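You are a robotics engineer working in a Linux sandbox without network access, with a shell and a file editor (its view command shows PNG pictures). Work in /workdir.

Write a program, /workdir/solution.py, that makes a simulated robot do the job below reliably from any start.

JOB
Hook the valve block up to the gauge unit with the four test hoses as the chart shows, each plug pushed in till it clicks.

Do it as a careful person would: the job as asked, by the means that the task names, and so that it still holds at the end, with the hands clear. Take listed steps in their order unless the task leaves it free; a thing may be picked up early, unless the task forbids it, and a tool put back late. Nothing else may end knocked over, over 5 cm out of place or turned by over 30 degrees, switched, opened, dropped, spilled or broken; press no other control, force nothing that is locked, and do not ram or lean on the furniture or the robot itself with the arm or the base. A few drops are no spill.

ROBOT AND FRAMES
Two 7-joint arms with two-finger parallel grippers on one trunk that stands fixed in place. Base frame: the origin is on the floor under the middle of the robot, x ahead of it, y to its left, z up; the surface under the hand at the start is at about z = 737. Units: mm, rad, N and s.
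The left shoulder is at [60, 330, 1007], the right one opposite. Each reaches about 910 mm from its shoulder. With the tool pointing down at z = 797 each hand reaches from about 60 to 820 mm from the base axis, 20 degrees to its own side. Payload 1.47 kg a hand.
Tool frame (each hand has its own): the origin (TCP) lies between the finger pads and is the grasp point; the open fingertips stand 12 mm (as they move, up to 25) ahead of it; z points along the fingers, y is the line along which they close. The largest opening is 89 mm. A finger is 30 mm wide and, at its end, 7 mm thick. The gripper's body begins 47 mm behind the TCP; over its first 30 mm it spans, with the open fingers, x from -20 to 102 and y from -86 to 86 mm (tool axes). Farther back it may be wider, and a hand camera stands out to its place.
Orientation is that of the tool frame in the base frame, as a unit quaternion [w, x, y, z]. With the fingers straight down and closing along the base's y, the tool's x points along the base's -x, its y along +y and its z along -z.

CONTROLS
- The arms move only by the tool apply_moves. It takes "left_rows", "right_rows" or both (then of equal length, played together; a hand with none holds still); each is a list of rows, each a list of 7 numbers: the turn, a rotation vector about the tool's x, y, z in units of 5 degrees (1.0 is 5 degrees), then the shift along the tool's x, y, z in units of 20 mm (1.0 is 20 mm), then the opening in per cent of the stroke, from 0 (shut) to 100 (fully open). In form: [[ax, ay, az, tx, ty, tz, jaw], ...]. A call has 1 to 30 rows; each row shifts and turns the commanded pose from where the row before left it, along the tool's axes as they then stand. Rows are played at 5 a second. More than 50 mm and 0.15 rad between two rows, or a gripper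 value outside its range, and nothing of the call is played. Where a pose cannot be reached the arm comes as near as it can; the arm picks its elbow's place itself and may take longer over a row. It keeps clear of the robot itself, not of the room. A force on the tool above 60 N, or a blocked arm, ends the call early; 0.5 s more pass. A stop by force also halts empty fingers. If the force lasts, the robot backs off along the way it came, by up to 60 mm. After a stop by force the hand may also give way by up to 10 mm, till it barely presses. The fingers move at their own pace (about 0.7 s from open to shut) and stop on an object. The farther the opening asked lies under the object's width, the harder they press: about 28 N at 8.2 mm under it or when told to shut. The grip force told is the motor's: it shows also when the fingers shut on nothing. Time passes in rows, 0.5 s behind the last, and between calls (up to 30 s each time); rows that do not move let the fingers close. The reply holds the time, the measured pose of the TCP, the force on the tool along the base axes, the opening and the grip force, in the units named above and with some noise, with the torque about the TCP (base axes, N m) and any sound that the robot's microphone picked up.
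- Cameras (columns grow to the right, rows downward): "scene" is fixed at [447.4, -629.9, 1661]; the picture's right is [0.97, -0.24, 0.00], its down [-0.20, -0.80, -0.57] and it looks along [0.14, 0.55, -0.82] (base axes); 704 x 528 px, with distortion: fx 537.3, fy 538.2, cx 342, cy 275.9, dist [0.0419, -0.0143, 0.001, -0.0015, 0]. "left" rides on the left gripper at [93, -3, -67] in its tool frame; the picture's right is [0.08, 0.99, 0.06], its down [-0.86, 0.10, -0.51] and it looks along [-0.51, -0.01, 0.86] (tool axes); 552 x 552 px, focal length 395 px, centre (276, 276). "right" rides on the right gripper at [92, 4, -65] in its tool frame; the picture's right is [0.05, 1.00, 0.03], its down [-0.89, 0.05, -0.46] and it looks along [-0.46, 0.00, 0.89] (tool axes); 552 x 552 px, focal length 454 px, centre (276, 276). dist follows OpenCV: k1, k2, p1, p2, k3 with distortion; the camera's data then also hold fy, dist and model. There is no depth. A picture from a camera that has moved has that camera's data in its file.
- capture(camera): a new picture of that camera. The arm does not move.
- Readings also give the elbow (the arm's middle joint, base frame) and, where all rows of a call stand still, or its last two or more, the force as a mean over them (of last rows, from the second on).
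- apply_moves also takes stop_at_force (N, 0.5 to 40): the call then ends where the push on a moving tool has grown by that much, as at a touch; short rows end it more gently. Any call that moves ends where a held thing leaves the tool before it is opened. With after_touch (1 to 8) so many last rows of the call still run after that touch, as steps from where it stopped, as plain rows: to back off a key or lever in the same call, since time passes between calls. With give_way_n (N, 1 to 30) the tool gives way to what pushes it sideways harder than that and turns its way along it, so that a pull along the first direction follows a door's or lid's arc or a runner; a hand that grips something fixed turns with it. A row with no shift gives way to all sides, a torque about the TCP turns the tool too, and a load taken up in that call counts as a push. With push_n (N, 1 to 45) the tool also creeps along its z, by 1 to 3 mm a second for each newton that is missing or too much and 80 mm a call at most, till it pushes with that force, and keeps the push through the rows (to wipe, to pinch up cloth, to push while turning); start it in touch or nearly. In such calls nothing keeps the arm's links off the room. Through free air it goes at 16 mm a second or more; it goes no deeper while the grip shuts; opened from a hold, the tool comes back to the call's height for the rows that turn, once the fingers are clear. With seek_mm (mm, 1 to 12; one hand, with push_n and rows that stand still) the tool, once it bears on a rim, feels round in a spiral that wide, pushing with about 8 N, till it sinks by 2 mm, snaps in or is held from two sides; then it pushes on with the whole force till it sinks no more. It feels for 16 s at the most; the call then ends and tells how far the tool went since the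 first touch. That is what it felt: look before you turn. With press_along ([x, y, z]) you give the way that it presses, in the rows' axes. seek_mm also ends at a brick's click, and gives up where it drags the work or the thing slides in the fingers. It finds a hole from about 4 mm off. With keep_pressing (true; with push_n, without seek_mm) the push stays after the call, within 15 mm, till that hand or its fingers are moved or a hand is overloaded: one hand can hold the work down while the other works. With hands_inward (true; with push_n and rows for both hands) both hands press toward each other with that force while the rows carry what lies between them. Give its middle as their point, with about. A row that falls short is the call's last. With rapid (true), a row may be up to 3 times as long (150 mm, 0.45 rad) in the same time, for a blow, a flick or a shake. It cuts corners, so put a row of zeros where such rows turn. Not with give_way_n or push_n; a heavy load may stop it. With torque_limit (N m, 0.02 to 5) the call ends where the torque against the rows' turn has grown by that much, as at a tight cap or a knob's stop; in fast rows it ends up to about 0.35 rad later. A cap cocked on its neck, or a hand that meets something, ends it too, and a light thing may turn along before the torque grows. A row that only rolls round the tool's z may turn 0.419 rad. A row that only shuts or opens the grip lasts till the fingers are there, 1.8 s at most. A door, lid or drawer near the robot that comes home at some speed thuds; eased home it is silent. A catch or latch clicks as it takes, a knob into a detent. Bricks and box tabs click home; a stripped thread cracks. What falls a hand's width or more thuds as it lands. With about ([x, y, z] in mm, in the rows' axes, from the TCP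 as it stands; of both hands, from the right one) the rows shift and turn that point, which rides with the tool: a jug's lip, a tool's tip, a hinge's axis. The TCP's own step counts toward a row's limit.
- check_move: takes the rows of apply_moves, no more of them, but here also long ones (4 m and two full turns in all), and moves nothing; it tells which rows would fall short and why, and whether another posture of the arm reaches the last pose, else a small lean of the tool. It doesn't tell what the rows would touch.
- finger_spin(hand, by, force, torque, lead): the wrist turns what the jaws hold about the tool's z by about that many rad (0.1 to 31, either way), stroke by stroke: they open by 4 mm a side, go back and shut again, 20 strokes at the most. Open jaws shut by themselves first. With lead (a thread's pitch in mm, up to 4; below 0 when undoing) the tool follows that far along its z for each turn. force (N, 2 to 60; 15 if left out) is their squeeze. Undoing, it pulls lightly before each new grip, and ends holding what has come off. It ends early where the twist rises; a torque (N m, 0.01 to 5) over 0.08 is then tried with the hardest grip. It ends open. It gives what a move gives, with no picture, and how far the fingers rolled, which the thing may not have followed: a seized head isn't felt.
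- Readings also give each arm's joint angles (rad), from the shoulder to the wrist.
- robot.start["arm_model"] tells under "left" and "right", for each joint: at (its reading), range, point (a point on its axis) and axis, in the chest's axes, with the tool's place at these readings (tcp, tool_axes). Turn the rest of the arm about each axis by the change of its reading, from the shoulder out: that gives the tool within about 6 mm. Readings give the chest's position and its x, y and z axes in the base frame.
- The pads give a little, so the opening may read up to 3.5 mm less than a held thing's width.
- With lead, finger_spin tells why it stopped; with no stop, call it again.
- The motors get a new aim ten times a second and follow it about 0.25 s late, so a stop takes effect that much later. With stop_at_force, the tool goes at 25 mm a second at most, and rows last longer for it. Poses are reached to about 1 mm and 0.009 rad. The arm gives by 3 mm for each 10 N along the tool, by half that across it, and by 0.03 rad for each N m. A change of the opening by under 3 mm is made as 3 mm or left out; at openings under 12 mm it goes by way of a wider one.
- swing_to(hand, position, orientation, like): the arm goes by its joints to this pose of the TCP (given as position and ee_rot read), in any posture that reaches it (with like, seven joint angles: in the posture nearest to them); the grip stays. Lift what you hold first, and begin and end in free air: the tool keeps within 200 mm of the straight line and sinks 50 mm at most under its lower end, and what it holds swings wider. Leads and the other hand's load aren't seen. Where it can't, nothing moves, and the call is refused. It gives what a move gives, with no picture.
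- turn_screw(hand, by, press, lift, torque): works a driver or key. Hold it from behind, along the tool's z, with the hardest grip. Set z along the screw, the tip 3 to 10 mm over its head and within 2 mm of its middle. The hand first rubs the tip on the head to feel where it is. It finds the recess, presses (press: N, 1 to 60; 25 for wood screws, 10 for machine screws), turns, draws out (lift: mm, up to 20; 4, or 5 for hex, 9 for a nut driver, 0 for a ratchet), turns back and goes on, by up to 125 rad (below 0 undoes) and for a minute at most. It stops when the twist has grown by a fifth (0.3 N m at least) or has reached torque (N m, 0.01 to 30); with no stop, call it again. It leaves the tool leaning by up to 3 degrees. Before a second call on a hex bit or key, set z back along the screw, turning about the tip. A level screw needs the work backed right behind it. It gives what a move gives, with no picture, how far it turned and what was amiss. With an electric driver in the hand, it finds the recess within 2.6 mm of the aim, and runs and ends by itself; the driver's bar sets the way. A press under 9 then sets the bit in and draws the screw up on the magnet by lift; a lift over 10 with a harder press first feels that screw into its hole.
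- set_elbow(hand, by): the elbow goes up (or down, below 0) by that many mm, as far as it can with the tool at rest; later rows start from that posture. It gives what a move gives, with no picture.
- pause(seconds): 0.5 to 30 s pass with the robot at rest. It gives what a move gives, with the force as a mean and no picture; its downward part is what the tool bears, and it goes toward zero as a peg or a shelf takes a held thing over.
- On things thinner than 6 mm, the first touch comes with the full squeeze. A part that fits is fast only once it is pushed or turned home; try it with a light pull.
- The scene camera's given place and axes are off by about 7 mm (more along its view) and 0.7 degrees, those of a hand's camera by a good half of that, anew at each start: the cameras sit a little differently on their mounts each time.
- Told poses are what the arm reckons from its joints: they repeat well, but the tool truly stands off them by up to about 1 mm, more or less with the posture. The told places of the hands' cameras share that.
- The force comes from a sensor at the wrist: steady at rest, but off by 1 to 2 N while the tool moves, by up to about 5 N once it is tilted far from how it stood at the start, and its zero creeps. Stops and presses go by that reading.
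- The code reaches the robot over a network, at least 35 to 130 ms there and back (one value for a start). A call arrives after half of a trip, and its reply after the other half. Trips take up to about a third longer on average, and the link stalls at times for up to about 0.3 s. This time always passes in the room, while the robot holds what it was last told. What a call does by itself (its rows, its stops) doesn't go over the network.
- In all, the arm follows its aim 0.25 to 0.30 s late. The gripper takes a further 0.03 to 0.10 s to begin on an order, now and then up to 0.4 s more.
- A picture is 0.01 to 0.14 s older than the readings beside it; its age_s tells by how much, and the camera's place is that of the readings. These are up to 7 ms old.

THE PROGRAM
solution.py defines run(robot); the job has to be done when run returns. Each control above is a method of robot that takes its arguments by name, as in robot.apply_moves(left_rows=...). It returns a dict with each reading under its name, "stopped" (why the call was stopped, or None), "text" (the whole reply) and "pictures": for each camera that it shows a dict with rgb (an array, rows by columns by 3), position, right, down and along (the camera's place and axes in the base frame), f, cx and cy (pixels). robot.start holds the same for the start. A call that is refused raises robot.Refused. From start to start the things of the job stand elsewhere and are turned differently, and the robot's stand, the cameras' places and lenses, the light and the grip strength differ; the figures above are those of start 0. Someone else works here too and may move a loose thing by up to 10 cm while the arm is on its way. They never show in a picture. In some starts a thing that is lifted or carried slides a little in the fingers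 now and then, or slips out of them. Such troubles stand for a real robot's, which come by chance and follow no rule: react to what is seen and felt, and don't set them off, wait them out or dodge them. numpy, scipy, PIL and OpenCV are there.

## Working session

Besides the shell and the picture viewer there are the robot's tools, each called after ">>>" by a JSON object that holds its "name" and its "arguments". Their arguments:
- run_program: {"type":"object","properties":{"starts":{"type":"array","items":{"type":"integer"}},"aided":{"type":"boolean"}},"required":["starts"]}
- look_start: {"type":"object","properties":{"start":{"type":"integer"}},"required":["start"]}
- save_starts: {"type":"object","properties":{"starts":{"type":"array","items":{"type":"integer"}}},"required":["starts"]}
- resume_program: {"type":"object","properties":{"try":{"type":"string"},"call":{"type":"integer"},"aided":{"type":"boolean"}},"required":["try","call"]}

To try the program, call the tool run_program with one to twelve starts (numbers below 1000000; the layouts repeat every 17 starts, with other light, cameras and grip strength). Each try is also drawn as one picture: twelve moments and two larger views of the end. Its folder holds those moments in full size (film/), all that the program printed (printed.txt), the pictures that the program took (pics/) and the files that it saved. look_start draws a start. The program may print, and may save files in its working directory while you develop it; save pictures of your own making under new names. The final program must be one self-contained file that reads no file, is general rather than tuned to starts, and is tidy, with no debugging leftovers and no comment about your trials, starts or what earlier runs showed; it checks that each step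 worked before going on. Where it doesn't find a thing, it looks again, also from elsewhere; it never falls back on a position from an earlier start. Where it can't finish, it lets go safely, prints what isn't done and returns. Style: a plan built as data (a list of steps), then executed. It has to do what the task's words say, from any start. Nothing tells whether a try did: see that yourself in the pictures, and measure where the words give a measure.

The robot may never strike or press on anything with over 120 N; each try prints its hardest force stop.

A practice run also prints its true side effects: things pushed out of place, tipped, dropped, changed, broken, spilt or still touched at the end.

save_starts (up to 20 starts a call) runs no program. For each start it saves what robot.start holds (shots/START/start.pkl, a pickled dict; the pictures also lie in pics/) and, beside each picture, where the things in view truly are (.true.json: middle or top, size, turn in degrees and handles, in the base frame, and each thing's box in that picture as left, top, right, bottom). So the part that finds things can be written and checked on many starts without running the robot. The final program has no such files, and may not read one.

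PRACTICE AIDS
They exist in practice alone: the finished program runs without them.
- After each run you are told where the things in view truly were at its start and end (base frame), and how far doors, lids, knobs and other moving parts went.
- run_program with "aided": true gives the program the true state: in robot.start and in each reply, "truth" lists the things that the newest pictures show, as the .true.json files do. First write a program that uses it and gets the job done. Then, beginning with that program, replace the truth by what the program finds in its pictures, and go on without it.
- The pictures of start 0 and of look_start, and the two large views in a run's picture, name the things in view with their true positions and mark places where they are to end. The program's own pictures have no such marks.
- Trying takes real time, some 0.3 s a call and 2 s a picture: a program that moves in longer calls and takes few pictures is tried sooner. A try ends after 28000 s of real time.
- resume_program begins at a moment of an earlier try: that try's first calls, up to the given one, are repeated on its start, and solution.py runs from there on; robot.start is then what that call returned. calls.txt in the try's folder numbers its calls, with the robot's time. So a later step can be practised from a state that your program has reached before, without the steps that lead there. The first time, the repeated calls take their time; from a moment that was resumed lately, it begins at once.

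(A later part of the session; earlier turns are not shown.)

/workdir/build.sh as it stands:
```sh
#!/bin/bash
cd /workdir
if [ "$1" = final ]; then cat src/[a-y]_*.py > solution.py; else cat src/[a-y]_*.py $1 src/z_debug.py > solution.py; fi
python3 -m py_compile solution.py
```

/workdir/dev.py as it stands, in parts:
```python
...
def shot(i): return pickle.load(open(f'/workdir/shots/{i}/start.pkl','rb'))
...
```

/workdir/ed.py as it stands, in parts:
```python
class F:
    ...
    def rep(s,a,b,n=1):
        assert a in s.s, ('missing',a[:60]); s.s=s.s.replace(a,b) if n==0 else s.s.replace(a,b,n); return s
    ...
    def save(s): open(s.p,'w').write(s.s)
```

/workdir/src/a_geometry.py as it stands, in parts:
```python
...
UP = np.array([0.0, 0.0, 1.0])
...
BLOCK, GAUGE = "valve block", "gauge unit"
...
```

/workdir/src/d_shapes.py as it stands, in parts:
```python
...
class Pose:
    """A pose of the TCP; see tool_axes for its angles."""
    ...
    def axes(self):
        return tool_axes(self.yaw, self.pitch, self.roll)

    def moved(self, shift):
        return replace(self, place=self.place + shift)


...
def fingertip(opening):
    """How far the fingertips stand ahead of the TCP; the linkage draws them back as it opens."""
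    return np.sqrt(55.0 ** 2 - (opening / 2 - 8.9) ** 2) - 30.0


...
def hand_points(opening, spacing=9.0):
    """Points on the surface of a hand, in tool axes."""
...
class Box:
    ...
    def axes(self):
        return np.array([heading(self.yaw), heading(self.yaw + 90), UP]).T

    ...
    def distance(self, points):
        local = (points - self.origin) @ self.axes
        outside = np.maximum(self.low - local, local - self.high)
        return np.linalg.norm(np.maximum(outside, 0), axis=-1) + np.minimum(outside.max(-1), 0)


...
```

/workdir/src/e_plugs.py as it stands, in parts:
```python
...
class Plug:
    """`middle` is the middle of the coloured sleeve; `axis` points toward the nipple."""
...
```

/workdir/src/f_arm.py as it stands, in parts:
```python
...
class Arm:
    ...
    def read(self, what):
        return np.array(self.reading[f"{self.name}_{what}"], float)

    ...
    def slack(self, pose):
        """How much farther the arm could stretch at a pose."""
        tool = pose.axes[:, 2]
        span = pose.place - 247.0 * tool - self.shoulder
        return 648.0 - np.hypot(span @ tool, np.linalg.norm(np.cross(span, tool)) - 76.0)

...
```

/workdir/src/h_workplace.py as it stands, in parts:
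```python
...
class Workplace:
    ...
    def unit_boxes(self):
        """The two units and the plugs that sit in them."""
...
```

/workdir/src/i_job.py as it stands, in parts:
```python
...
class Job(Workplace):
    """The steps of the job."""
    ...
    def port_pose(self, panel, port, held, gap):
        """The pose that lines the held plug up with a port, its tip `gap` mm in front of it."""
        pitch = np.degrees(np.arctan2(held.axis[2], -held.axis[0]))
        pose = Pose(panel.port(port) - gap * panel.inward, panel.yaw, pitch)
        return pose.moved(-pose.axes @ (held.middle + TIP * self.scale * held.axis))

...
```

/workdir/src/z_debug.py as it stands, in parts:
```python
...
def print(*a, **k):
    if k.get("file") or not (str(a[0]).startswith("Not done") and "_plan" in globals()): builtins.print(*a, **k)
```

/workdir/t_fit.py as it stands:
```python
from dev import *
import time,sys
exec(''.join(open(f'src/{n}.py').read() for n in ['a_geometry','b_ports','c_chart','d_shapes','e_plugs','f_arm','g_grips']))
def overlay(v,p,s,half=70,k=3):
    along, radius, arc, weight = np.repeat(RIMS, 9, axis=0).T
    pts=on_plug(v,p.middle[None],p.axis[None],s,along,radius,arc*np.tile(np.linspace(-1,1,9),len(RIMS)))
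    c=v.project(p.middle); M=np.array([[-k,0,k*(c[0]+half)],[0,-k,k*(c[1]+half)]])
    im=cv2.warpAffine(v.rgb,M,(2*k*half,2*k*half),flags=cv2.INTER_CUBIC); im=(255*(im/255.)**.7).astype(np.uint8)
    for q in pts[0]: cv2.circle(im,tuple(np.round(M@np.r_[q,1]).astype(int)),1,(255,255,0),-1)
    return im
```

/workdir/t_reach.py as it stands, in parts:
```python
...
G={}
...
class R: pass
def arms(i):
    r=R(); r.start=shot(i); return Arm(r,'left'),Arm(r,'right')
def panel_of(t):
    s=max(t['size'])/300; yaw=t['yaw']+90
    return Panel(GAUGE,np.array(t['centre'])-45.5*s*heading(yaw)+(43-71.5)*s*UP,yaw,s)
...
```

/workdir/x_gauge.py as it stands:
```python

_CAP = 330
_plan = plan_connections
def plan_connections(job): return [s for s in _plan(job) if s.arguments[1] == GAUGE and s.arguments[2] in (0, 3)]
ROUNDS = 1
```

```bash
cd /workdir && cat src/a_geometry.py src/e_plugs.py
```

```text
"""Connects the valve block to the gauge unit with the four test hoses, as the chart shows.

The hand cameras find the ports, read the chart and find the plugs. From that a plan is
built as a list of steps and then executed. Lengths are in mm, angles in degrees.
"""
import contextlib
import functools
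import itertools
from dataclasses import dataclass, replace

import cv2
import numpy as np
from scipy import ndimage
from scipy.optimize import least_squares, linear_sum_assignment
from scipy.spatial import cKDTree
from scipy.spatial.transform import Rotation

UP = np.array([0.0, 0.0, 1.0])
AHEAD = np.array([1.0, 0.0, 0.0])
LEFT = np.array([0.0, 1.0, 0.0])
COLOURS = ("red", "green", "blue", "white")
BLOCK, GAUGE = "valve block", "gauge unit"
HAND_OF = {BLOCK: "left", GAUGE: "right"}
SIDE_OF = {"left": 1.0, "right": -1.0}

# Shapes of the things at scale 1; the scale itself is measured.
PORT_PITCH = {BLOCK: 48.0, GAUGE: 72.0}
PORT_HEIGHT = {BLOCK: 42.0, GAUGE: 43.0}
LABEL_RISE = {BLOCK: 22.2, GAUGE: 22.0}
LABEL_SIZE = (18.0, 16.0)
RING_FLATS = (18.0, 10.0)
PLUG_RADIUS = 7.0
SLEEVE, NUT, NIPPLE, FERRULE = 24.0, 10.0, 11.0, 10.0
TIP = SLEEVE / 2 + NUT + NIPPLE
HOSE_RADIUS, HOSE_LENGTH = 2.4, 510.0

STROKE = 88.7


class StepFailed(Exception):
    """A step did not have the effect that it was meant to have."""


# ---------------------------------------------------------------- geometry

def unit(v):
    return v / np.linalg.norm(v, axis=-1, keepdims=True)


def heading(yaw):
    return np.array([np.cos(np.radians(yaw)), np.sin(np.radians(yaw)), 0.0])


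def yaw_of(v):
    return float(np.degrees(np.arctan2(v[1], v[0])))


def wrap(angle):
    return (angle + 180.0) % 360.0 - 180.0


def tool_axes(yaw, pitch=0.0, roll=0.0):
    """Tool facing `yaw` with its camera behind it; the fingers lean that way by `pitch`."""
    turn = Rotation.from_euler("ZXY", [yaw, roll, -pitch], degrees=True)
    return turn.as_matrix() @ np.diag([-1.0, 1.0, -1.0])


def angle_between(a, b):
    return float(np.degrees(Rotation.from_matrix(a.T @ b).magnitude()))


class View:
    """A hand camera's picture. `mount` holds the camera's measured turn and shift on its bracket."""

    def __init__(self, picture, mount=np.zeros(6)):
        self.rgb = np.ascontiguousarray(picture["rgb"])
        self.focal = float(picture["f"])
        self.middle = np.array([picture["cx"], picture["cy"]], float) - 0.5
        told = np.array([picture["right"], picture["down"], picture["along"]], float).T
        self.told = np.array(picture["position"], float), Rotation.from_matrix(told).as_matrix()
        self.remount(mount)

    def remount(self, mount):
        self.origin = self.told[0] + self.told[1] @ mount[3:]
        self.axes = self.told[1] @ Rotation.from_rotvec(np.radians(mount[:3])).as_matrix()

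    def project(self, points):
        local = (np.asarray(points, float) - self.origin) @ self.axes
        return local[..., :2] / np.maximum(local[..., 2:], 1.0) * self.focal + self.middle

    def shows(self, points, margin=0.0):
        pixels = self.project(points)
        size = np.array(self.rgb.shape[1::-1]) - 1
        return np.all((pixels >= margin) & (pixels <= size - margin), axis=-1)

    def ray(self, pixels):
        flat = (np.asarray(pixels, float) - self.middle) / self.focal
        return unit(np.concatenate([flat, np.ones_like(flat[..., :1])], -1) @ self.axes.T)

    def meet(self, pixels, point, normal):
        """Where the rays through the pixels meet a plane."""
        rays = self.ray(pixels)
        return self.origin + rays * (((point - self.origin) @ normal) / (rays @ normal))[..., None]

    def sample(self, points, image=None):
        """The picture's values at a two-dimensional array of points in space."""
        return sample_pixels(self.rgb if image is None else image, self.project(points))


def sample_pixels(image, pixels):
    pixels = np.clip(pixels, -1e4, 1e4).astype(np.float32)
    return cv2.remap(image.astype(np.float32), pixels[..., 0], pixels[..., 1], cv2.INTER_LINEAR,
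                     borderMode=cv2.BORDER_REPLICATE)


def flat_grid(half_width, half_height, step):
    columns, rows = (step * np.arange(-round(h / step), round(h / step) + 1) for h in (half_width, half_height))
    return np.meshgrid(columns, rows)


def plane_grid(middle, right, down, half_width, half_height, step):
    u, v = flat_grid(half_width, half_height, step)
    return middle + u[..., None] * right + v[..., None] * down


def peak_of(score):
    """Offset (columns, rows) of a map's highest point from its middle; None if it lies on the border."""
    row, column = np.unravel_index(np.argmax(score), score.shape)
    if not (0 < row < score.shape[0] - 1 and 0 < column < score.shape[1] - 1):
        return None
    lines = score[row, column - 1:column + 2], score[row - 1:row + 2, column]
    fine = [0.5 * (a - c) / min(a - 2 * b + c, -1e-9) for a, b, c in lines]
    return np.array([column, row]) + fine - (np.array(score.shape[::-1]) - 1) / 2


# ---------------------------------------------------------------- hoses and plugs

SURE_PLUG, LIKELY_PLUG = 0.84, 0.62


@dataclass
class Plug:
    """`middle` is the middle of the coloured sleeve; `axis` points toward the nipple."""
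    colour: str
    middle: np.ndarray
    axis: np.ndarray
    score: float = 0.0


def membership(strength, least):
    """1 on a thing and 0 off it, with the edge where its strength has fallen to a half."""
    peak = cv2.dilate(cv2.GaussianBlur(strength.astype(np.float32), (0, 0), 1.0), np.ones((5, 5), np.uint8))
    return np.clip(2.5 * strength / np.maximum(peak, least) - 0.7, 0, 1)


class BenchMap:
    """A picture laid flat at the plugs' height, a millimetre to the pixel, as one map per hose colour."""

    def __init__(self, view, hidden, middle, half_size, scale):
        self.view, self.scale, self.found = view, scale, {}
        self.grid = plane_grid(middle, AHEAD, LEFT, *half_size, 1.0)
        steep = unit(view.origin - self.grid)[..., 2] > 0.6
        self.valid = steep & view.shows(self.grid, 2) & (view.sample(self.grid, hidden) < 0.01)
        if not self.valid.any():
            raise StepFailed("the picture does not show the bench")
        self.image = view.sample(self.grid)
        nearest = ndimage.distance_transform_edt(~self.valid, return_distances=False, return_indices=True)
        ground = cv2.medianBlur(self.image[tuple(nearest)].astype(np.uint8), 51).astype(np.float32) + 2
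        cast = self.bench_colour(ground)
        ground /= cast
        level = ground.mean(-1, keepdims=True)
        self.plain = self.valid & (np.ptp(ground / level, axis=-1) < 0.2) & (level[..., 0] > 0.25)
        balanced = (self.image + 2) / cast / np.maximum(level, 0.25)
        slope = ndimage.gaussian_gradient_magnitude(np.log(balanced.mean(-1)), 1.0)
        self.edges = np.clip(slope / 0.08, 0, 1) * self.valid
        self.maps = {colour: membership(tint, 0.3) * self.plain for colour, tint in tints(balanced).items()}
        lighter = np.minimum(np.log(balanced.min(-1)), 0.3)
        sharp = cv2.dilate(self.edges, np.ones((15, 15), np.uint8)) > 0.45
        self.maps["white"] = membership(lighter, 0.2) * self.plain * sharp

    def bench_colour(self, ground):
        """The commonest colour, which is the bench's."""
        pixels = ground[self.valid][::37]
        chroma = pixels / pixels.sum(-1, keepdims=True)
        votes = cKDTree(chroma).query_ball_point(chroma[::20], 0.015, return_length=True)
        return np.median(pixels[np.linalg.norm(chroma - chroma[20 * np.argmax(votes)], axis=1) < 0.02], axis=0)

    def at(self, image, points):
        pixels = np.atleast_2d(points[..., :2] - self.grid[0, 0, :2])
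        return sample_pixels(image, pixels.reshape(len(pixels), -1, 2)).reshape(points.shape[:-1])

    def plugs(self, colour):
        """The plugs of one colour, best first."""
        if colour in self.found:
            return self.found[colour]
        thick = cv2.GaussianBlur(self.maps[colour].astype(np.float32), (0, 0), 5.0 * self.scale)
        peaks = np.argwhere((thick > 0.5) & (thick == ndimage.maximum_filter(thick, 11)))
        peaks = sorted(map(tuple, peaks), key=lambda peak: -thick[peak])[:25]
        kept = self.found[colour] = []
        for plug in sorted((self.match_plug(colour, self.grid[peak]) for peak in peaks), key=lambda plug: -plug.score):
            if all(np.linalg.norm(plug.middle - other.middle) > 14 for other in kept):
                kept.append(plug)
        return kept

    def match_plug(self, colour, near):
        """The best fit of a plug near a point: a sleeve with a nut ahead of it and a hose behind it."""
        middles = plane_grid(near, AHEAD, LEFT, 7.5, 7.5, 1.5).reshape(-1, 3)
        yaws = np.arange(0.0, 360.0, 6.0)
        cos, sin = np.cos(np.radians(yaws))[:, None, None], np.sin(np.radians(yaws))[:, None, None]

        def values(image, along, across):
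            a, b = self.scale * np.array(np.meshgrid(along, across))
            return self.at(image, middles[:, None, None, None, :2] + np.stack([a * cos - b * sin, a * sin + b * cos], -1))

        def mean(image, along, across):
            return values(image, along, across).mean((-1, -2))

        share, along, across = self.maps[colour], np.linspace(-10, 10, 7), [-5, -4, 0, 4, 5]
        sleeve = mean(share, along, across) - 0.7 * mean(share, along, [-11, -9.5, 9.5, 11])
        sleeve -= 0.4 * mean(share, [-15.5, -18], [-7, -5.5, 5.5, 7]) + 0.3 * mean(share, [38, 42, 46], [-2, 0, 2])
        if colour != "white":
            sleeve -= 0.3 * mean(share, [15, 18], across)
        hose = values(share, [-26, -30, -36, -39, -42], [-3, 0, 3]).max(-2).mean(-1)
        metal = mean(self.edges, [14, 18, 22], [-7, -4, 4, 7]) + mean(self.edges, [26, 30], [-2.5, 2.5])
        score = 0.65 * sleeve + 0.15 * hose + 0.1 * metal
        i, j = np.unravel_index(np.argmax(score), score.shape)
        return Plug(colour, middles[i], heading(yaws[j]), float(score[i, j]))

    def trace(self, colour, start, way):
        """Follows a hose from `start` along `way`, also under others, in steps of 5 mm."""
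        share = cv2.GaussianBlur(self.maps[colour].astype(np.float32), (0, 0), 1.2)
        bends, ahead = np.arange(-40.0, 41.0, 4.0), np.array([4.0, 7.0, 10.0, 14.0, 18.0])
        points, yaw, seen = [start], yaw_of(way), 1
        while len(points) - seen < 6 and len(points) < HOSE_LENGTH * self.scale / 5:
            probes = points[-1] + np.array([heading(yaw + bend) for bend in bends])[:, None] * ahead[:, None]
            yaw += bends[np.argmax(self.at(share, probes).mean(-1) - 0.002 * np.abs(bends))]
            points.append(points[-1] + 5 * heading(yaw))
            if self.at(share, points[-1]) > 0.35:
                seen = len(points)
        return np.array(points[:seen])

    def stroke(self, points, width):
        """The mask of a line through the points."""
        pixels = np.round(np.array(points)[:, :2] - self.grid[0, 0, :2]).astype(np.int32)
        return cv2.polylines(np.zeros(self.valid.shape, np.uint8), [pixels], False, 1, round(width)) > 0

    def clutter(self, plug=None, hose=()):
        """The mask of all hoses and plugs but for one plug and a stretch of its hose."""
        def body(of, extra):
            ends = [of.middle + reach * self.scale * of.axis for reach in (-16, 27)]
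            return self.stroke(ends, 2 * PLUG_RADIUS * self.scale + extra)

        taken = np.max(list(self.maps.values()), axis=0) > 0.6
        taken = cv2.morphologyEx(taken.astype(np.uint8), cv2.MORPH_OPEN, np.ones((2, 2), np.uint8)) > 0
        for colour in COLOURS:
            for other in self.plugs(colour):
                taken |= body(other, 0) & (other.score > SURE_PLUG)
        if plug is not None:
            taken &= ~body(plug, 5)
        if len(hose) > 1:
            taken &= ~self.stroke(hose, 9)
        return taken

    def right_edge(self, left_limit):
        """The bench's right edge as (point, yaw): the first long step into the dark, or None."""
        light = np.where(self.valid, np.log(self.image.mean(-1) + 8), np.nan).astype(np.float32)
        middle, yaws = self.grid.mean((0, 1)), np.arange(-6.0, 6.1, 1.0)
        lines = np.array([heading(yaw) for yaw in yaws])[:, None] * np.arange(-160.0, 161.0, 8.0)[:, None]
        best = None
        for y in np.arange(left_limit, self.grid[0, 0, 1] + 6, -2.0):
            point = np.array([middle[0], y, middle[2]])
            steps = self.at(light, point + lines + 4 * LEFT) - self.at(light, point + lines - 4 * LEFT)
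            votes = np.sum(np.nan_to_num(steps) > 0.25, axis=1)
            if votes.max() > (best[0] if best else 16):
                best = votes.max(), point, yaws[np.argmax(votes)]
            if best and best[1][1] - y > 12:
                break
        return best and best[1:]


def on_plug(view, middles, axes, scale, along, radius, angle):
    """Pixels of points on a plug, for many poses at once; the angle counts from the side facing the camera."""
    toward = view.origin - middles
    facing = unit(toward - axes * np.sum(toward * axes, -1, keepdims=True))
    along, radius, angle = (x[:, None] for x in np.broadcast_arrays(along, radius, angle))
    radial = np.cos(angle) * facing[:, None] + np.sin(angle) * np.cross(axes, facing)[:, None]
    return view.project(middles[:, None] + scale * (along * axes[:, None] + radius * radial))


def varied(plug, changes):
    """Middles and axes of a plug that is shifted along, across and up, then turned in yaw and pitch."""
    side = unit(np.cross(UP, plug.axis))
    frame = np.array([plug.axis, side, np.cross(plug.axis, side)])
    return plug.middle + changes[:, :3] @ frame, unit(plug.axis + np.tan(np.radians(changes[:, 3:])) @ frame[1:])


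def best_pose(guess, spread, merit, start=np.zeros(5), reach=1.0):
    """The pose of highest merit about a guess that may be off by `spread` (see `varied`)."""
    random, change, scatter = np.random.default_rng(0), start, np.diag((reach * spread) ** 2)
    for blur in np.geomspace(1.0 + 3.0 * reach, 1.0, 9):
        trials = random.multivariate_normal(change, scatter, 500)
        best = trials[np.argsort(0.005 * np.sum((trials / spread) ** 2, -1) - merit(*varied(guess, trials), blur))[:40]]
        change, scatter = best.mean(0), 1.6 * np.cov(best.T) + np.diag((0.02 * spread) ** 2)
    middles, axes = varied(guess, change[None])
    return Plug(guess.colour, middles[0], axes[0], float(merit(middles, axes, 1.5)[0]))


def fit_sleeve(view, guess, scale, spread):
    """Fits a plug that is seen from the side by the outline of its sleeve."""
    image = cv2.GaussianBlur(view.rgb.astype(np.float32), (0, 0), 0.7)
    line, arc, ones = np.linspace(2 - SLEEVE / 2, SLEEVE / 2 - 2, 11), np.linspace(-1, 1, 11), np.ones(11)
    along, angle = np.r_[line, line, ones * SLEEVE / 2, -ones * SLEEVE / 2], np.r_[1.55 * ones, -1.55 * ones, arc, arc]

    def merit(middles, axes, blur):
        points = on_plug(view, middles, axes, scale, along, PLUG_RADIUS, angle)
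        sides = points.reshape(-1, 2, 2, 11, 2)
        outward = unit(sides - sides[:, :, ::-1]).reshape(points.shape)
        inside, outside = (sample_pixels(image, points + way * blur * outward) for way in (-1, 1))
        change = (inside - outside) / (inside.mean(-1) + outside.mean(-1) + 50)[..., None]
        light = change.mean(-1)
        if guess.colour == "white":
            contrast = np.maximum(light, -0.5 * light)
        else:
            contrast = np.maximum(1.5 * (change[..., COLOURS.index(guess.colour)] - light) + 0.25 * np.abs(light), 0)
        return np.tanh(contrast / 0.12).mean(-1)

    return best_pose(guess, np.array(spread, float), merit)


# Circular edges that show on a plug from behind: (place along it, radius, half of the arc in rad, weight).
RIMS = ((33.0, 2.9, 0.6, 0.10), (12.0, 7.0, 1.0, 0.27), (-10.6, 7.0, 1.0, 0.14), (-11.3, 6.2, 0.9, 0.07),
        (-11.3, 4.1, 1.3, 0.14), (-22.0, 3.9, 1.5, 0.14), (-22.0, 2.4, 1.4, 0.14))


def fit_rims(view, guess, scale, spread):
    """Fits a plug that is seen from behind, between the fingers, by its circular edges."""
    image = np.log(cv2.GaussianBlur(view.rgb.astype(np.float32), (0, 0), 0.6) + 15)
    along, radius, arc, weight = np.repeat(RIMS, 9, axis=0).T
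    angle = arc * np.tile(np.linspace(-1, 1, 9), len(RIMS))

    def merit(middles, axes, blur):
        points, further = (on_plug(view, middles, axes, scale, along, radius, angle + step) for step in (0, 0.02))
        across = blur * unit((further - points)[..., ::-1] * [1, -1])
        change = sample_pixels(image, points + across) - sample_pixels(image, points - across)
        return np.tanh(2 * np.linalg.norm(change, axis=-1)) @ weight / 9

    spread = np.array(spread, float)
    trials = np.array(list(itertools.product([0], np.arange(-1.8, 1.9, 0.6), np.arange(-6, 6.1, 0.3), [0], np.arange(-24, 24.1, 0.8))))
    start = trials[np.argmax(merit(*varied(guess, trials), 1.0) - 0.002 * np.sum((trials / spread) ** 2, -1))]
    return best_pose(guess, spread, merit, start, 0.25)
```

```bash
cd /workdir && cat dev.py t_reach.py ed.py tr.sh; ls runs | tail -20
```

```text
import numpy as np,cv2,pickle,json
from scipy.spatial.transform import Rotation as Rot
np.set_printoptions(suppress=True,precision=2,linewidth=170)
def camR(p):
    M=np.array([p['right'],p['down'],p['along']],float).T
    u,_,v=np.linalg.svd(M); return u@v
def proj(p,X):
    c=(np.asarray(X,float)-p['position'])@camR(p)
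    x=c[...,0]/c[...,2];y=c[...,1]/c[...,2]
    if 'dist' in p:
        k1,k2,p1,p2,k3=p['dist'];r=x*x+y*y;g=1+k1*r+k2*r*r+k3*r**3
        x,y=x*g+2*p1*x*y+p2*(r+2*x*x),y*g+p1*(r+2*y*y)+2*p2*x*y
    uv=np.stack([x*p['f']+p['cx'],y*p.get('fy',p['f'])+p['cy']],-1)
    uv[c[...,2]<=0]=-1e4
    return uv
def ray(p,uv):
    d=camR(p)@np.array([(uv[0]-p['cx'])/p['f'],(uv[1]-p['cy'])/p['f'],1]);return d/np.linalg.norm(d)
def tri(obs):
    A=np.zeros((3,3));b=np.zeros(3)
    for p,uv in obs:
        d=ray(p,uv);M=np.eye(3)-np.outer(d,d);A+=M;b+=M@p['position']
    return np.linalg.solve(A,b)
def rect(p,o,u,v,ur,vr,res):
    a=np.arange(ur[0],ur[1],res);b=np.arange(vr[0],vr[1],res)
    X=np.asarray(o,float)+a[None,:,None]*np.asarray(u,float)+b[:,None,None]*np.asarray(v,float)
    uv=proj(p,X).astype(np.float32)
    return cv2.remap(p['rgb'],uv[...,0],uv[...,1],cv2.INTER_CUBIC)
def save(n,im): cv2.imwrite(f'/workdir/v/{n}.png',im[...,::-1] if im.ndim==3 else im)
def tile(ims,n):
    h=max(i.shape[0] for i in ims);w=max(i.shape[1] for i in ims)
    ims=[np.pad(i if i.ndim==3 else np.dstack([i]*3),((0,h-i.shape[0]),(0,w-i.shape[1]),(0,0))) for i in ims]
    while len(ims)%n: ims.append(ims[0]*0)
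    return np.vstack([np.hstack(ims[i:i+n]) for i in range(0,len(ims),n)])
def truth(i):
    T={}
    for c in ['scene','left','right']:
        for t in json.load(open(f'/workdir/shots/{i}/pics/000_{c}.true.json'))['things']:
            T[(t['name'],tuple(t.get('centre',[])))]=t
    return list(T.values())
def shot(i): return pickle.load(open(f'/workdir/shots/{i}/start.pkl','rb'))
S7=[1,2,5,6,7,8,10,11,13,14,15,16]
def log7(i):
    L=pickle.load(open(f'/workdir/runs/007_start{i}/log.pkl','rb'))
    T={}
    for t,c,r in L:
        for x in r['truth']: T[(x['name'],tuple(np.round(np.array(x['centre'])/5)))]=x
    return [r['pictures'][c] for t,c,r in L],list(T.values())
def runlog(name):
    D=pickle.load(open(f'/workdir/runs/{name}/log.pkl','rb'))
    for e in D['log']: e['pic']['rgb']=cv2.imdecode(e['pic']['rgb'],1)
    D['by']={e['n']:e for e in D['log']}
    return D
from t_fit import *
G={}
for i in range(17):
    T=[t for t in truth(i) if t['name']=='gauge unit'] or ([t for t in log7(i)[1] if t['name']=='gauge unit'] if i in S7 else [])
    if T: G[i]=T[0]
class R: pass
def arms(i):
    r=R(); r.start=shot(i); return Arm(r,'left'),Arm(r,'right')
def panel_of(t):
    s=max(t['size'])/300; yaw=t['yaw']+90
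    return Panel(GAUGE,np.array(t['centre'])-45.5*s*heading(yaw)+(43-71.5)*s*UP,yaw,s)
if __name__=='__main__':
  for i,t in G.items():
    L,_=arms(i); p=panel_of(t); best={}
    for lean in (62,70,78):
      for a in range(-60,150,10):
        for yaw in range(110,160,5):
            pose=Pose(p.middle+p.scale*(14*p.inward+a*p.rightward+100*UP),yaw,-lean); pose=pose.moved(-pose.axes@[-15,0,fingertip(0)])
            if L.slack(pose)>8: best[lean]=(a,yaw)
    print(i,p.middle,round(p.yaw),round(p.scale,2),best)
  print(shot(0)['arm_model']['left'])
class F:
    def __init__(s,n):
        import glob; s.p=glob.glob(f'/workdir/src/{n}_*.py')[0]; s.s=open(s.p).read()
    def rep(s,a,b,n=1):
        assert a in s.s, ('missing',a[:60]); s.s=s.s.replace(a,b) if n==0 else s.s.replace(a,b,n); return s
    def cut(s,a,b,new):
        i=s.s.index(a); j=s.s.index(b,i+1) if b else len(s.s); s.s=s.s[:i]+new+s.s[j:]; return s
    def save(s): open(s.p,'w').write(s.s)
#!/bin/bash
# tr.sh RUN FROM TO : calls of a trace
awk -v a=$2 -v b=$3 '{n=$1; gsub(/[\[\]]/,"",n); if(n+0>=a && n+0<=b) print }' runs/$1/trace.txt | sed 's/ q\[[^]]*\]//; s/stopped in row \([0-9]*\) ([a-z]* hand): the force on the tool changed.*/STOP\1/' | sed "s/ apply//; s/, / /g" | cut -c1-170
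007_start8
008_start14
009_start6
010_start6
011_start6
012_start6
013_start2
013_start6
013_start7
014_start2
014_start4
014_start6
014_start7
015_start1
015_start2
015_start4
015_start7
016_start1
017_start7
018_start1
```

```bash
cd /workdir && cat > t_brace3.py <<'EOF'
from t_reach import *
exec(''.join(open(f'src/{n}.py').read() for n in ['h_workplace','i_job']))
held=Plug('red',np.array([-6.,0,22.]),np.array([-np.cos(.157),0,np.sin(.157)]))
for i in (11,15,1,7):
    t=G[i]
    r=R(); r.start=shot(i); J=Job(r); panel=J.panels[GAUGE]=panel_of(t); arm=J.arms[BLOCK]
    print(i,panel.middle,panel.yaw,panel.scale)
    port=0
    ready=J.port_pose(panel,port,held,12.); busy=[ready.moved(15*UP),ready.moved(28*panel.inward)]
    other = cKDTree(np.concatenate([pose.place + hand_points(30) @ pose.axes.T for pose in busy]))
    hand, case = hand_points(0)[::4], unit_boxes(panel)[0]
    for aside in (-140,-130,-120,-110,-100):
      for depth in (20,45,70):
        spot = panel.middle + J.scale * (depth * panel.inward + aside * panel.rightward + 100 * UP); best=[]
        for yaw,lean in itertools.product(range(70,150,5),(30,40,50,56,62,70)):
            pose = Pose(spot, yaw, -lean); pose = pose.moved(-pose.axes @ [-15, 0, fingertip(0)])
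            if arm.slack(pose)>8:
                points = pose.place + hand @ pose.axes.T
                gap = other.query(points, distance_upper_bound=80)[0].min()
                if case.distance(points[hand[:, 2] < -45]).min() > 10: best.append((round(min(gap,80)),yaw,lean,round(arm.slack(pose))))
        print('  ',aside,depth,sorted(best)[::-1][:2],end='')
      print()
EOF
python3 t_brace3.py
```

```text
11 [ 660.11 -155.87  790.78] -13.0 0.99
   -140 20 [(10, 95, 70, 83), (9, 90, 70, 64)]   -140 45 [(22, 85, 70, 18), (21, 90, 70, 39)]   -140 70 [(31, 90, 70, 14), (27, 90, 62, 11)]
   -130 20 [(4, 80, 70, 22), (3, 95, 70, 84)]   -130 45 [(18, 85, 70, 19), (15, 90, 70, 39)]   -130 70 [(24, 90, 70, 15), (21, 90, 62, 11)]
   -120 20 [(3, 85, 70, 44), (3, 80, 70, 22)]   -120 45 [(10, 85, 70, 19), (6, 90, 70, 40)]   -120 70 [(18, 90, 70, 15), (17, 90, 62, 11)]
   -110 20 [(3, 85, 70, 44), (3, 80, 70, 23)]   -110 45 [(3, 90, 50, 25), (3, 85, 70, 19)]   -110 70 [(16, 90, 62, 11), (14, 90, 70, 15)]
   -100 20 [(2, 120, 50, 121), (2, 115, 56, 124)]   -100 45 [(2, 140, 40, 88), (2, 140, 30, 52)]   -100 70 [(15, 90, 62, 11), (13, 90, 70, 15)]
15 [ 680.27 -254.98  777.32] -13.0 1.0766666666666667
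   -140 20 [(14, 90, 70, 19), (13, 95, 70, 37)]   -140 45 [(22, 95, 70, 10), (16, 100, 70, 27)]   -140 70 [(19, 105, 70, 15), (15, 110, 62, 20)]
   -130 20 [(4, 90, 70, 18), (3, 100, 62, 45)]   -130 45 [(11, 95, 70, 9), (7, 100, 70, 25)]   -130 70 [(14, 105, 70, 14), (12, 110, 56, 9)]
   -120 20 [(2, 135, 62, 97), (2, 130, 30, 12)]   -120 45 [(2, 130, 62, 70), (2, 130, 50, 49)]   -120 70 [(10, 105, 70, 12), (6, 110, 62, 16)]
   -110 20 [(2, 115, 70, 84), (2, 110, 56, 56)]   -110 45 [(2, 140, 56, 62), (2, 135, 50, 48)]   -110 70 [(7, 105, 70, 10), (3, 120, 50, 9)]
   -100 20 [(2, 140, 56, 83), (2, 115, 70, 81)]   -100 45 [(2, 110, 62, 37), (2, 100, 70, 20)]   -100 70 [(2, 135, 50, 19), (2, 125, 56, 24)]
1 [ 669.29 -282.5   790.08] -3.0 1.05
   -140 20 [(13, 105, 70, 93), (13, 100, 70, 79)]   -140 45 [(28, 90, 70, 21), (27, 95, 70, 39)]   -140 70 [(43, 95, 70, 14), (37, 100, 70, 30)]
   -130 20 [(7, 90, 70, 43), (7, 85, 70, 24)]   -130 45 [(23, 90, 70, 18), (21, 95, 70, 35)]   -130 70 [(36, 95, 70, 11), (30, 100, 70, 27)]
   -120 20 [(5, 90, 62, 33), (4, 100, 70, 72)]   -120 45 [(17, 90, 70, 15), (11, 95, 70, 32)]   -120 70 [(23, 100, 70, 23), (23, 100, 62, 15)]
   -110 20 [(3, 95, 56, 37), (3, 90, 70, 36)]   -110 45 [(9, 90, 70, 11), (3, 115, 50, 45)]   -110 70 [(22, 100, 62, 11), (21, 100, 70, 19)]
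   -100 20 [(3, 95, 56, 33), (3, 85, 70, 14)]   -100 45 [(3, 95, 70, 24), (2, 140, 40, 31)]   -100 70 [(20, 100, 70, 15), (13, 105, 70, 29)]
7 [ 688.54 -152.67  777.98] 8.0 1.0533333333333332
   -140 20 [(13, 115, 70, 174), (13, 110, 70, 160)]   -140 45 [(31, 80, 70, 20), (30, 90, 70, 63)]   -140 70 [(53, 90, 70, 38), (53, 85, 70, 17)]
   -130 20 [(7, 100, 70, 124), (7, 95, 70, 105)]   -130 45 [(26, 80, 70, 18), (25, 85, 70, 39)]   -130 70 [(50, 95, 70, 55), (50, 90, 70, 35)]
   -120 20 [(4, 110, 70, 152), (4, 105, 62, 130)]   -120 45 [(24, 80, 70, 15), (23, 95, 70, 77)]   -120 70 [(50, 85, 70, 11), (49, 90, 70, 32)]
   -110 20 [(4, 90, 62, 76), (4, 75, 70, 15)]   -110 45 [(24, 85, 70, 33), (24, 80, 70, 12)]   -110 70 [(49, 85, 70, 8), (47, 90, 70, 29)]
   -100 20 [(3, 105, 56, 114), (3, 95, 70, 94)]   -100 45 [(24, 85, 70, 30), (24, 80, 70, 8)]   -100 70 [(43, 90, 70, 26), (39, 90, 62, 23)]
```

```bash
cd /workdir && cat > e3.py <<'EOF'
from ed import F
F('i').rep("itertools.product(range(-130, 111, 10), (20, 40, 60))","itertools.product(range(-138, 113, 10), (20, 45, 68))")\
 .rep("itertools.product(range(85, 150, 10), (50, 62, 70))","itertools.product(range(85, 150, 5), (50, 62, 70))")\
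 .rep("if gap > 18 and","if gap > 13 and").save()
EOF
python3 e3.py && python3 t_brace2.py && ./build.sh x_gauge.py
```

```text
1 a-118 d68 95,-70 n8 | a-58 d68 105,-70 n26 | a-8 d20 115,-70 n34 | a42 d20 120,-70 n21 0.5
2 a-118 d68 95,-62 n14 | a-48 d68 100,-70 n30 | a22 d68 110,-62 n47 | a62 d45 120,-62 n43 0.9
3 a-118 d68 95,-70 n15 | a-48 d68 105,-70 n29 | a2 d68 120,-62 n40 | a62 d20 125,-70 n30 0.7
5 a-118 d68 95,-62 n12 | a-48 d68 100,-70 n29 | a22 d68 115,-62 n44 | a62 d20 120,-70 n38 0.8
6 a-128 d68 95,-70 n7 | a-58 d68 100,-70 n27 | a12 d68 105,-62 n44 | a62 d45 110,-62 n43 1.1
7 a-118 d68 90,-62 n18 | a-48 d68 100,-62 n34 | a22 d68 105,-62 n44 | a72 d45 110,-62 n39 0.9
8 a-118 d68 95,-70 n8 | a-58 d68 100,-70 n27 | a-8 d45 105,-62 n41 | a62 d20 115,-70 n35 0.7
9 a-118 d68 100,-70 n8 | a-58 d68 105,-70 n27 | a-8 d20 110,-62 n36 | a62 d20 120,-70 n27 0.6
10 a-118 d68 100,-70 n5 | a-68 d45 95,-70 n24 | a-8 d20 100,-62 n36 | a62 d20 110,-70 n32 0.8
11 a-128 d68 90,-70 n9 | a-48 d68 90,-70 n26 | a12 d68 95,-62 n42 | a62 d45 95,-62 n41 1.3
13 a-128 d68 95,-70 n7 | a-58 d68 95,-70 n26 | a2 d68 105,-62 n44 | a52 d45 110,-62 n41 0.9
14 a-118 d68 100,-70 n8 | a-58 d68 100,-70 n28 | a2 d68 110,-62 n38 | a72 d20 110,-70 n35 0.8
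15 a-138 d45 95,-70 n2 | a-68 d20 95,-70 n23 | a-8 d20 105,-70 n33 | a52 d20 110,-70 n23 0.6
16 a-118 d68 100,-70 n9 | a-58 d68 105,-70 n28 | a-8 d45 110,-62 n37 | a62 d20 120,-70 n31 0.6
```

>>> {"name": "run_program", "arguments": {"starts": [1,2,7,15,11], "aided": true}}

```text
start 1: the program ran to its end; ended at 187 s after 114 calls; force stops 0; side effects: none; picture: runs/019_start1/film.png
truly, at the start (base frame, mm): red gauge hose middle [586.0, -240.0, 749.0]; red hose plug middle [554.0, 34.0, 753.0], turned 95.0 degrees; red hose plug middle [608.0, -516.0, 753.0], turned 95.0 degrees; green gauge hose middle [426.0, -183.0, 748.0]; green hose plug middle [419.0, 69.0, 753.0], turned -3.0 degrees; green hose plug middle [369.0, -445.0, 753.0], turned 89.0 degrees; white gauge hose middle [618.0, -107.0, 748.0]; white hose plug middle [576.0, 141.0, 753.0], turned 116.0 degrees; white hose plug middle [641.0, -374.0, 753.0], turned 107.0 degrees; blue gauge hose middle [590.0, -209.0, 750.0]; blue hose plug middle [604.0, 26.0, 753.0], turned -68.0 degrees; blue hose plug middle [510.0, -452.0, 753.0], turned 40.0 degrees; gauge unit middle [717.0, -285.0, 820.0], turned -93.0 degrees
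truly, at the end (base frame, mm): red gauge hose middle [586.0, -240.0, 749.0]; red hose plug middle [554.0, 34.0, 753.0], turned 96.0 degrees; red hose plug middle [608.0, -516.0, 753.0], turned 96.0 degrees; green gauge hose middle [426.0, -183.0, 748.0]; green hose plug middle [419.0, 69.0, 753.0], turned -3.0 degrees; green hose plug middle [369.0, -445.0, 753.0], turned 89.0 degrees; white gauge hose middle [620.0, -108.0, 748.0]; white hose plug middle [576.0, 141.0, 753.0], turned 169.0 degrees; white hose plug middle [648.0, -375.0, 753.0], turned 110.0 degrees; blue gauge hose middle [596.0, -208.0, 756.0]; blue hose plug middle [604.0, 26.0, 753.0], turned -68.0 degrees; blue hose plug middle [652.0, -395.0, 790.0], turned 64.0 degrees; gauge unit middle [717.0, -285.0, 820.0], turned -93.0 degrees; bag sealer time dial middle [579.0, -689.0, 938.0], turned to -0.0 degrees (shut 0.0, open 120.0)
truly, parts that move: bag sealer time dial turns from 0 (shut) to 120 (open) degrees: -0 at the start, -0 to -0 on the way, -0 at the end
connect('white', 'gauge unit', 0): the fingers did not close on it
connect('white', 'gauge unit', 0): there is no room to take the plug
connect('white', 'gauge unit', 0): there is no room to take the plug
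real 249s cpu 20s

start 2: the program ran to its end; ended at 208 s after 150 calls; force stops 0; side effects: none; picture: runs/019_start2/film.png
truly, at the start (base frame, mm): red gauge hose middle [580.0, -56.0, 749.0]; red hose plug middle [561.0, 210.0, 752.0], turned 81.0 degrees; red hose plug middle [564.0, -316.0, 752.0], turned 120.0 degrees; green gauge hose middle [459.0, -18.0, 750.0]; green hose plug middle [422.0, 242.0, 752.0], turned 144.0 degrees; green hose plug middle [511.0, -279.0, 753.0], turned 40.0 degrees; white gauge hose middle [617.0, -10.0, 749.0]; white hose plug middle [676.0, 211.0, 753.0], turned 152.0 degrees; white hose plug middle [654.0, -270.0, 752.0], turned 83.0 degrees; blue gauge hose middle [480.0, 16.0, 750.0]; blue hose plug middle [545.0, 276.0, 752.0], turned 64.0 degrees; blue hose plug middle [419.0, -242.0, 752.0], turned 51.0 degrees
truly, at the end (base frame, mm): red gauge hose middle [580.0, -56.0, 749.0]; red hose plug middle [561.0, 210.0, 752.0], turned 83.0 degrees; red hose plug middle [564.0, -316.0, 752.0], turned 114.0 degrees; green gauge hose middle [458.0, -18.0, 750.0]; green hose plug middle [422.0, 242.0, 752.0], turned 129.0 degrees; green hose plug middle [510.0, -280.0, 752.0], turned 119.0 degrees; white gauge hose middle [572.0, 36.0, 754.0]; white hose plug middle [679.0, 214.0, 753.0], turned 154.0 degrees; white hose plug middle [688.0, -47.0, 786.0], turned 114.0 degrees; blue gauge hose middle [573.0, -86.0, 757.0]; blue hose plug middle [518.0, 172.0, 752.0], turned 52.0 degrees; blue hose plug middle [741.0, -246.0, 785.0], turned 119.0 degrees; bag sealer time dial middle [651.0, -548.0, 939.0], turned to 120.0 degrees (shut 0.0, open 120.0)
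truly, parts that move: bag sealer time dial turns from 0 (shut) to 120 (open) degrees: 120 at the start, 120 to 120 on the way, 120 at the end
real 370s cpu 12s

start 7: the program ran to its end; ended at 219 s after 144 calls; force stops 0; side effects: none; picture: runs/019_start7/film.png
truly, at the start (base frame, mm): red gauge hose middle [533.0, 67.0, 735.0]; red hose plug middle [526.0, 334.0, 740.0], turned 84.0 degrees; red hose plug middle [637.0, -175.0, 740.0], turned 67.0 degrees; green gauge hose middle [364.0, 35.0, 735.0]; green hose plug middle [326.0, 308.0, 740.0], turned 85.0 degrees; green hose plug middle [415.0, -237.0, 740.0], turned 101.0 degrees; white gauge hose middle [637.0, -59.0, 735.0]; white hose plug middle [615.0, 210.0, 740.0], turned 73.0 degrees; white hose plug middle [675.0, -326.0, 740.0], turned 123.0 degrees; blue gauge hose middle [516.0, -61.0, 735.0]; blue hose plug middle [441.0, 206.0, 740.0], turned 106.0 degrees; blue hose plug middle [596.0, -326.0, 740.0], turned 106.0 degrees
truly, at the end (base frame, mm): red gauge hose middle [533.0, 67.0, 735.0]; red hose plug middle [526.0, 334.0, 740.0], turned 84.0 degrees; red hose plug middle [637.0, -175.0, 740.0], turned 105.0 degrees; green gauge hose middle [364.0, 35.0, 735.0]; green hose plug middle [326.0, 308.0, 740.0], turned 85.0 degrees; green hose plug middle [415.0, -237.0, 740.0], turned 101.0 degrees; white gauge hose middle [606.0, 10.0, 749.0]; white hose plug middle [612.0, 227.0, 740.0], turned -60.0 degrees; white hose plug middle [663.0, -40.0, 776.0], turned 31.0 degrees; blue gauge hose middle [530.0, -94.0, 743.0]; blue hose plug middle [456.0, 167.0, 740.0], turned 100.0 degrees; blue hose plug middle [694.0, -266.0, 777.0], turned 45.0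 degrees; bag sealer time dial middle [662.0, -525.0, 925.0], turned to 60.0 degrees (shut 0.0, open 120.0); gauge unit middle [736.0, -146.0, 808.0], turned -82.0 degrees
truly, parts that move: bag sealer time dial turns from 0 (shut) to 120 (open) degrees: 60 at the start, 60 to 60 on the way, 60 at the end; bag sealer arm turns from -24 (shut) to 0 (open) degrees: -24 at the start, -24 to -24 on the way, -24 at the end
real 341s cpu 14s

start 15: the program ran to its end; ended at 216 s after 149 calls; force stops 1, the hardest at 60 N; side effects: none; picture: runs/019_start15/film.png
truly, at the start (base frame, mm): red gauge hose middle [592.0, -120.0, 734.0]; red hose plug middle [622.0, 142.0, 739.0], turned 103.0 degrees; red hose plug middle [573.0, -382.0, 739.0], turned 105.0 degrees; green gauge hose middle [380.0, -143.0, 734.0]; green hose plug middle [410.0, 111.0, 739.0], turned 78.0 degrees; green hose plug middle [447.0, -391.0, 739.0], turned 113.0 degrees; white gauge hose middle [621.0, -161.0, 734.0]; white hose plug middle [655.0, 109.0, 739.0], turned 91.0 degrees; white hose plug middle [589.0, -425.0, 739.0], turned 55.0 degrees; blue gauge hose middle [520.0, -60.0, 734.0]; blue hose plug middle [594.0, 172.0, 739.0], turned 37.0 degrees; blue hose plug middle [480.0, -318.0, 739.0], turned 57.0 degrees
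truly, at the end (base frame, mm): red gauge hose middle [592.0, -120.0, 734.0]; red hose plug middle [622.0, 142.0, 739.0], turned 95.0 degrees; red hose plug middle [572.0, -382.0, 739.0], turned 105.0 degrees; green gauge hose middle [380.0, -143.0, 734.0]; green hose plug middle [410.0, 111.0, 739.0], turned 78.0 degrees; green hose plug middle [447.0, -391.0, 739.0], turned 113.0 degrees; white gauge hose middle [624.0, -100.0, 751.0]; white hose plug middle [642.0, 117.0, 739.0], turned 10.0 degrees; white hose plug middle [698.0, -144.0, 777.0], turned 75.0 degrees; blue gauge hose middle [561.0, -144.0, 743.0]; blue hose plug middle [578.0, 129.0, 739.0], turned 76.0 degrees; blue hose plug middle [649.0, -370.0, 777.0], turned 57.0 degrees; bag sealer time dial middle [575.0, -635.0, 924.0], turned to 0.0 degrees (shut 0.0, open 120.0)
truly, parts that move: bag sealer arm turns from -24 (shut) to 0 (open) degrees: -24 at the start, -24 to -24 on the way, -24 at the end; bag sealer time dial turns from 0 (shut) to 120 (open) degrees: 0 at the start, 0 to 0 on the way, 0 at the end
real 333s cpu 13s

start 11: the program ran to its end; ended at 212 s after 136 calls; force stops 0; side effects: none; picture: runs/019_start11/film.png
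truly, at the start (base frame, mm): red gauge hose middle [605.0, 26.0, 751.0]; red hose plug middle [658.0, 276.0, 755.0], turned 66.0 degrees; red hose plug middle [561.0, -225.0, 755.0], turned 109.0 degrees; green gauge hose middle [500.0, -84.0, 751.0]; green hose plug middle [453.0, 187.0, 755.0], turned 100.0 degrees; green hose plug middle [553.0, -354.0, 755.0], turned 101.0 degrees; white gauge hose middle [631.0, -76.0, 751.0]; white hose plug middle [691.0, 188.0, 755.0], turned 66.0 degrees; white hose plug middle [595.0, -342.0, 755.0], turned 96.0 degrees; blue gauge hose middle [557.0, -72.0, 753.0]; blue hose plug middle [529.0, 146.0, 755.0], turned 17.0 degrees; blue hose plug middle [451.0, -308.0, 755.0], turned 71.0 degrees
truly, at the end (base frame, mm): red gauge hose middle [605.0, 26.0, 751.0]; red hose plug middle [658.0, 276.0, 755.0], turned 63.0 degrees; red hose plug middle [561.0, -225.0, 755.0], turned 105.0 degrees; green gauge hose middle [500.0, -84.0, 751.0]; green hose plug middle [453.0, 187.0, 755.0], turned 100.0 degrees; green hose plug middle [553.0, -354.0, 755.0], turned 100.0 degrees; white gauge hose middle [632.0, -1.0, 762.0]; white hose plug middle [657.0, 189.0, 755.0], turned -68.0 degrees; white hose plug middle [674.0, -50.0, 790.0], turned 71.0 degrees; blue gauge hose middle [570.0, -71.0, 757.0]; blue hose plug middle [530.0, 146.0, 755.0], turned 94.0 degrees; blue hose plug middle [627.0, -258.0, 790.0], turned -20.0 degrees; gauge unit middle [704.0, -166.0, 819.0], turned -103.0 degrees
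truly, parts that move: bag sealer arm turns from -24 (shut) to 0 (open) degrees: -24 at the start, -24 to -24 on the way, -24 at the end
real 332s cpu 13s
```

```bash
cd /workdir && for s in 2 7 15 11 1; do echo "== $s"; grep -E '^\[.*(connect|== push|shoulder|!!|lay_down|finish)|snap|60' runs/019_start$s/trace.txt | grep -E '^\[|snap|above' | sed 's/ q\[[^]]*\]//' | cut -c1-190; done
```

```text
== 2
[32] == right_edge ([ 560.  -423.8  751.7] 3.00)
[36] >> connect (# white gauge unit 0)
[64] == push 0.71
  76 t103 apply r n1 [670.1, -52.2, 807.2] F[-16.2, -5.7, 1.3] w13.3 e1182 heard: snap L[756.6, -5.1, 906.9][12.0, -3.6, 41.5]
[77] == push 12.81
[85] >> connect (# blue gauge unit 3)
[113] == push 2.58
[129] == push 15.83
[130] >> push_by_shoulder (# right Panel([ 720.2 -146.9  786.1] y13.1 s0.958) Pose([ 701.1 -254.9  806.8] [13.1  6.6  0. ]))
  135 t182 apply r n1 [703.2, -254.7, 805.1] F[-8.2, -2.1, 0.6] w6.5 e1183 heard: snap L[769.9, -175.9, 906.8][11.7, -2.5, 40.6]
[136] == push 5.09
== 7
[40] >> connect (# white gauge unit 0)
[51] >> lay_down (# right Pose([ 533.5 -267.9  758.2] [-45.  14.   0.]) Grip(Pose([ 656.7 -308.8  761.5] [-39.2  14.   10. ]) w31 b8 RELAY c77))
  89 t131 apply r n1 [644.2, -43.1, 797.1] F[-20.5, -4.6, -0.4] w14.7 e1131 heard: snap L[740.0, -2.1, 907.1][10.5, -7.1, 40.7]
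[90] == push 15.60
[97] >> connect (# blue gauge unit 3)
[110] == brace_poses (Pose([ 739.1 -208.2  906.4] [110. -62.   0.]) Pose([ 736.6 -198.2  906.4] [115. -62.   0.]) Pose([ 761.  -206.2  906.4] [120. -62.   0.]) Pose([ 760.8 -195.1  906.4] [1
  129 t193 apply r n1 [675.8, -268.3, 797.1] F[-22.2, -3.3, 0.0] w14.7 e1148 heard: snap L[737.9, -206.3, 906.1][12.9, -9.2, 40.6]
[130] == push 15.26
== 15
[42] >> connect (# white gauge unit 0)
[53] >> lay_down (# right Pose([ 510.9 -395.6  755.7] [-115.    0.    0.]) Grip(Pose([ 584.2 -426.9  758.4] [-120.1    0.    10. ]) w23 b-16 RELAY c62))
  91 t127 apply r n1 [679.2, -138.9, 797.9] F[-13.7, 4.5, 3.3] w15.1 e1129 heard: snap L[761.6, -91.6, 905.6][11.0, -5.7, 42.0]
[92] == push 15.19
[100] >> connect (# blue gauge unit 3)
[113] == brace_poses (Pose([ 684.7 -302.4  906.1] [115. -70.   0.]) Pose([ 687.1 -291.9  906.1] [115. -70.   0.]) Pose([ 686.8 -283.   906.1] [125. -70.   0.]) Pose([ 689.2 -272.5  906.1] [1
  134 t191 apply r n1 [631.4, -366.1, 798.3] F[-24.3, 5.8, 1.6] w15.1 e1242 heard: snap L[683.8, -301.2, 905.7][13.3, -8.3, 38.7]
[135] == push 14.81
== 11
[36] >> connect (# white gauge unit 0)
[47] >> lay_down (# right Pose([ 449.8 -221.1  775.2] [-90. -14.   0.]) Grip(Pose([ 594.8 -337.5  775.2] [-84.2 -14.    0. ]) w22 b0 RELAY c49))
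[73] == sighted Panel([ 660.  -155.5  789.4] y-12.6 s0.988)
  83 t124 apply r n1 [656.7, -46.0, 810.5] F[-8.9, 0.8, -0.8] w14.0 e1156 heard: snap L[751.6, -28.4, 911.1][11.8, -3.7, 40.8]
[84] == push 13.44
[92] >> connect (# blue gauge unit 3)
[98] == choose_grip Grip(Pose([ 460.2 -291.7  774.2] [-115.4    9.     0. ]) w27 b0 DIRECT c0)
  122 t188 apply r n1 [607.8, -253.7, 810.5] F[-7.9, 1.2, -1.4] w14.0 e1249 heard: snap L[686.6, -209.8, 913.1][9.6, -4.8, 41.8]
[123] == push 12.57
== 1
[43] >> connect (# white gauge unit 0)
[55] !! take StepFailed('the fingers did not close on it')
[55] !! connect StepFailed('the fingers did not close on it')
[59] >> connect (# white gauge unit 0)
[63] !! choose_grip StepFailed('there is no room to take the plug')
[63] !! connect StepFailed('there is no room to take the plug')
[65] >> connect (# white gauge unit 0)
[69] !! choose_grip StepFailed('there is no room to take the plug')
[69] !! connect StepFailed('there is no room to take the plug')
[71] >> connect (# blue gauge unit 3)
  100 t161 apply r n1 [634.4, -393.5, 810.2] F[-11.1, 0.1, -0.5] w15.0 e1157 heard: snap L[677.6, -310.0, 916.9][10.0, -5.1, 37.9]
[101] == push 13.71
```

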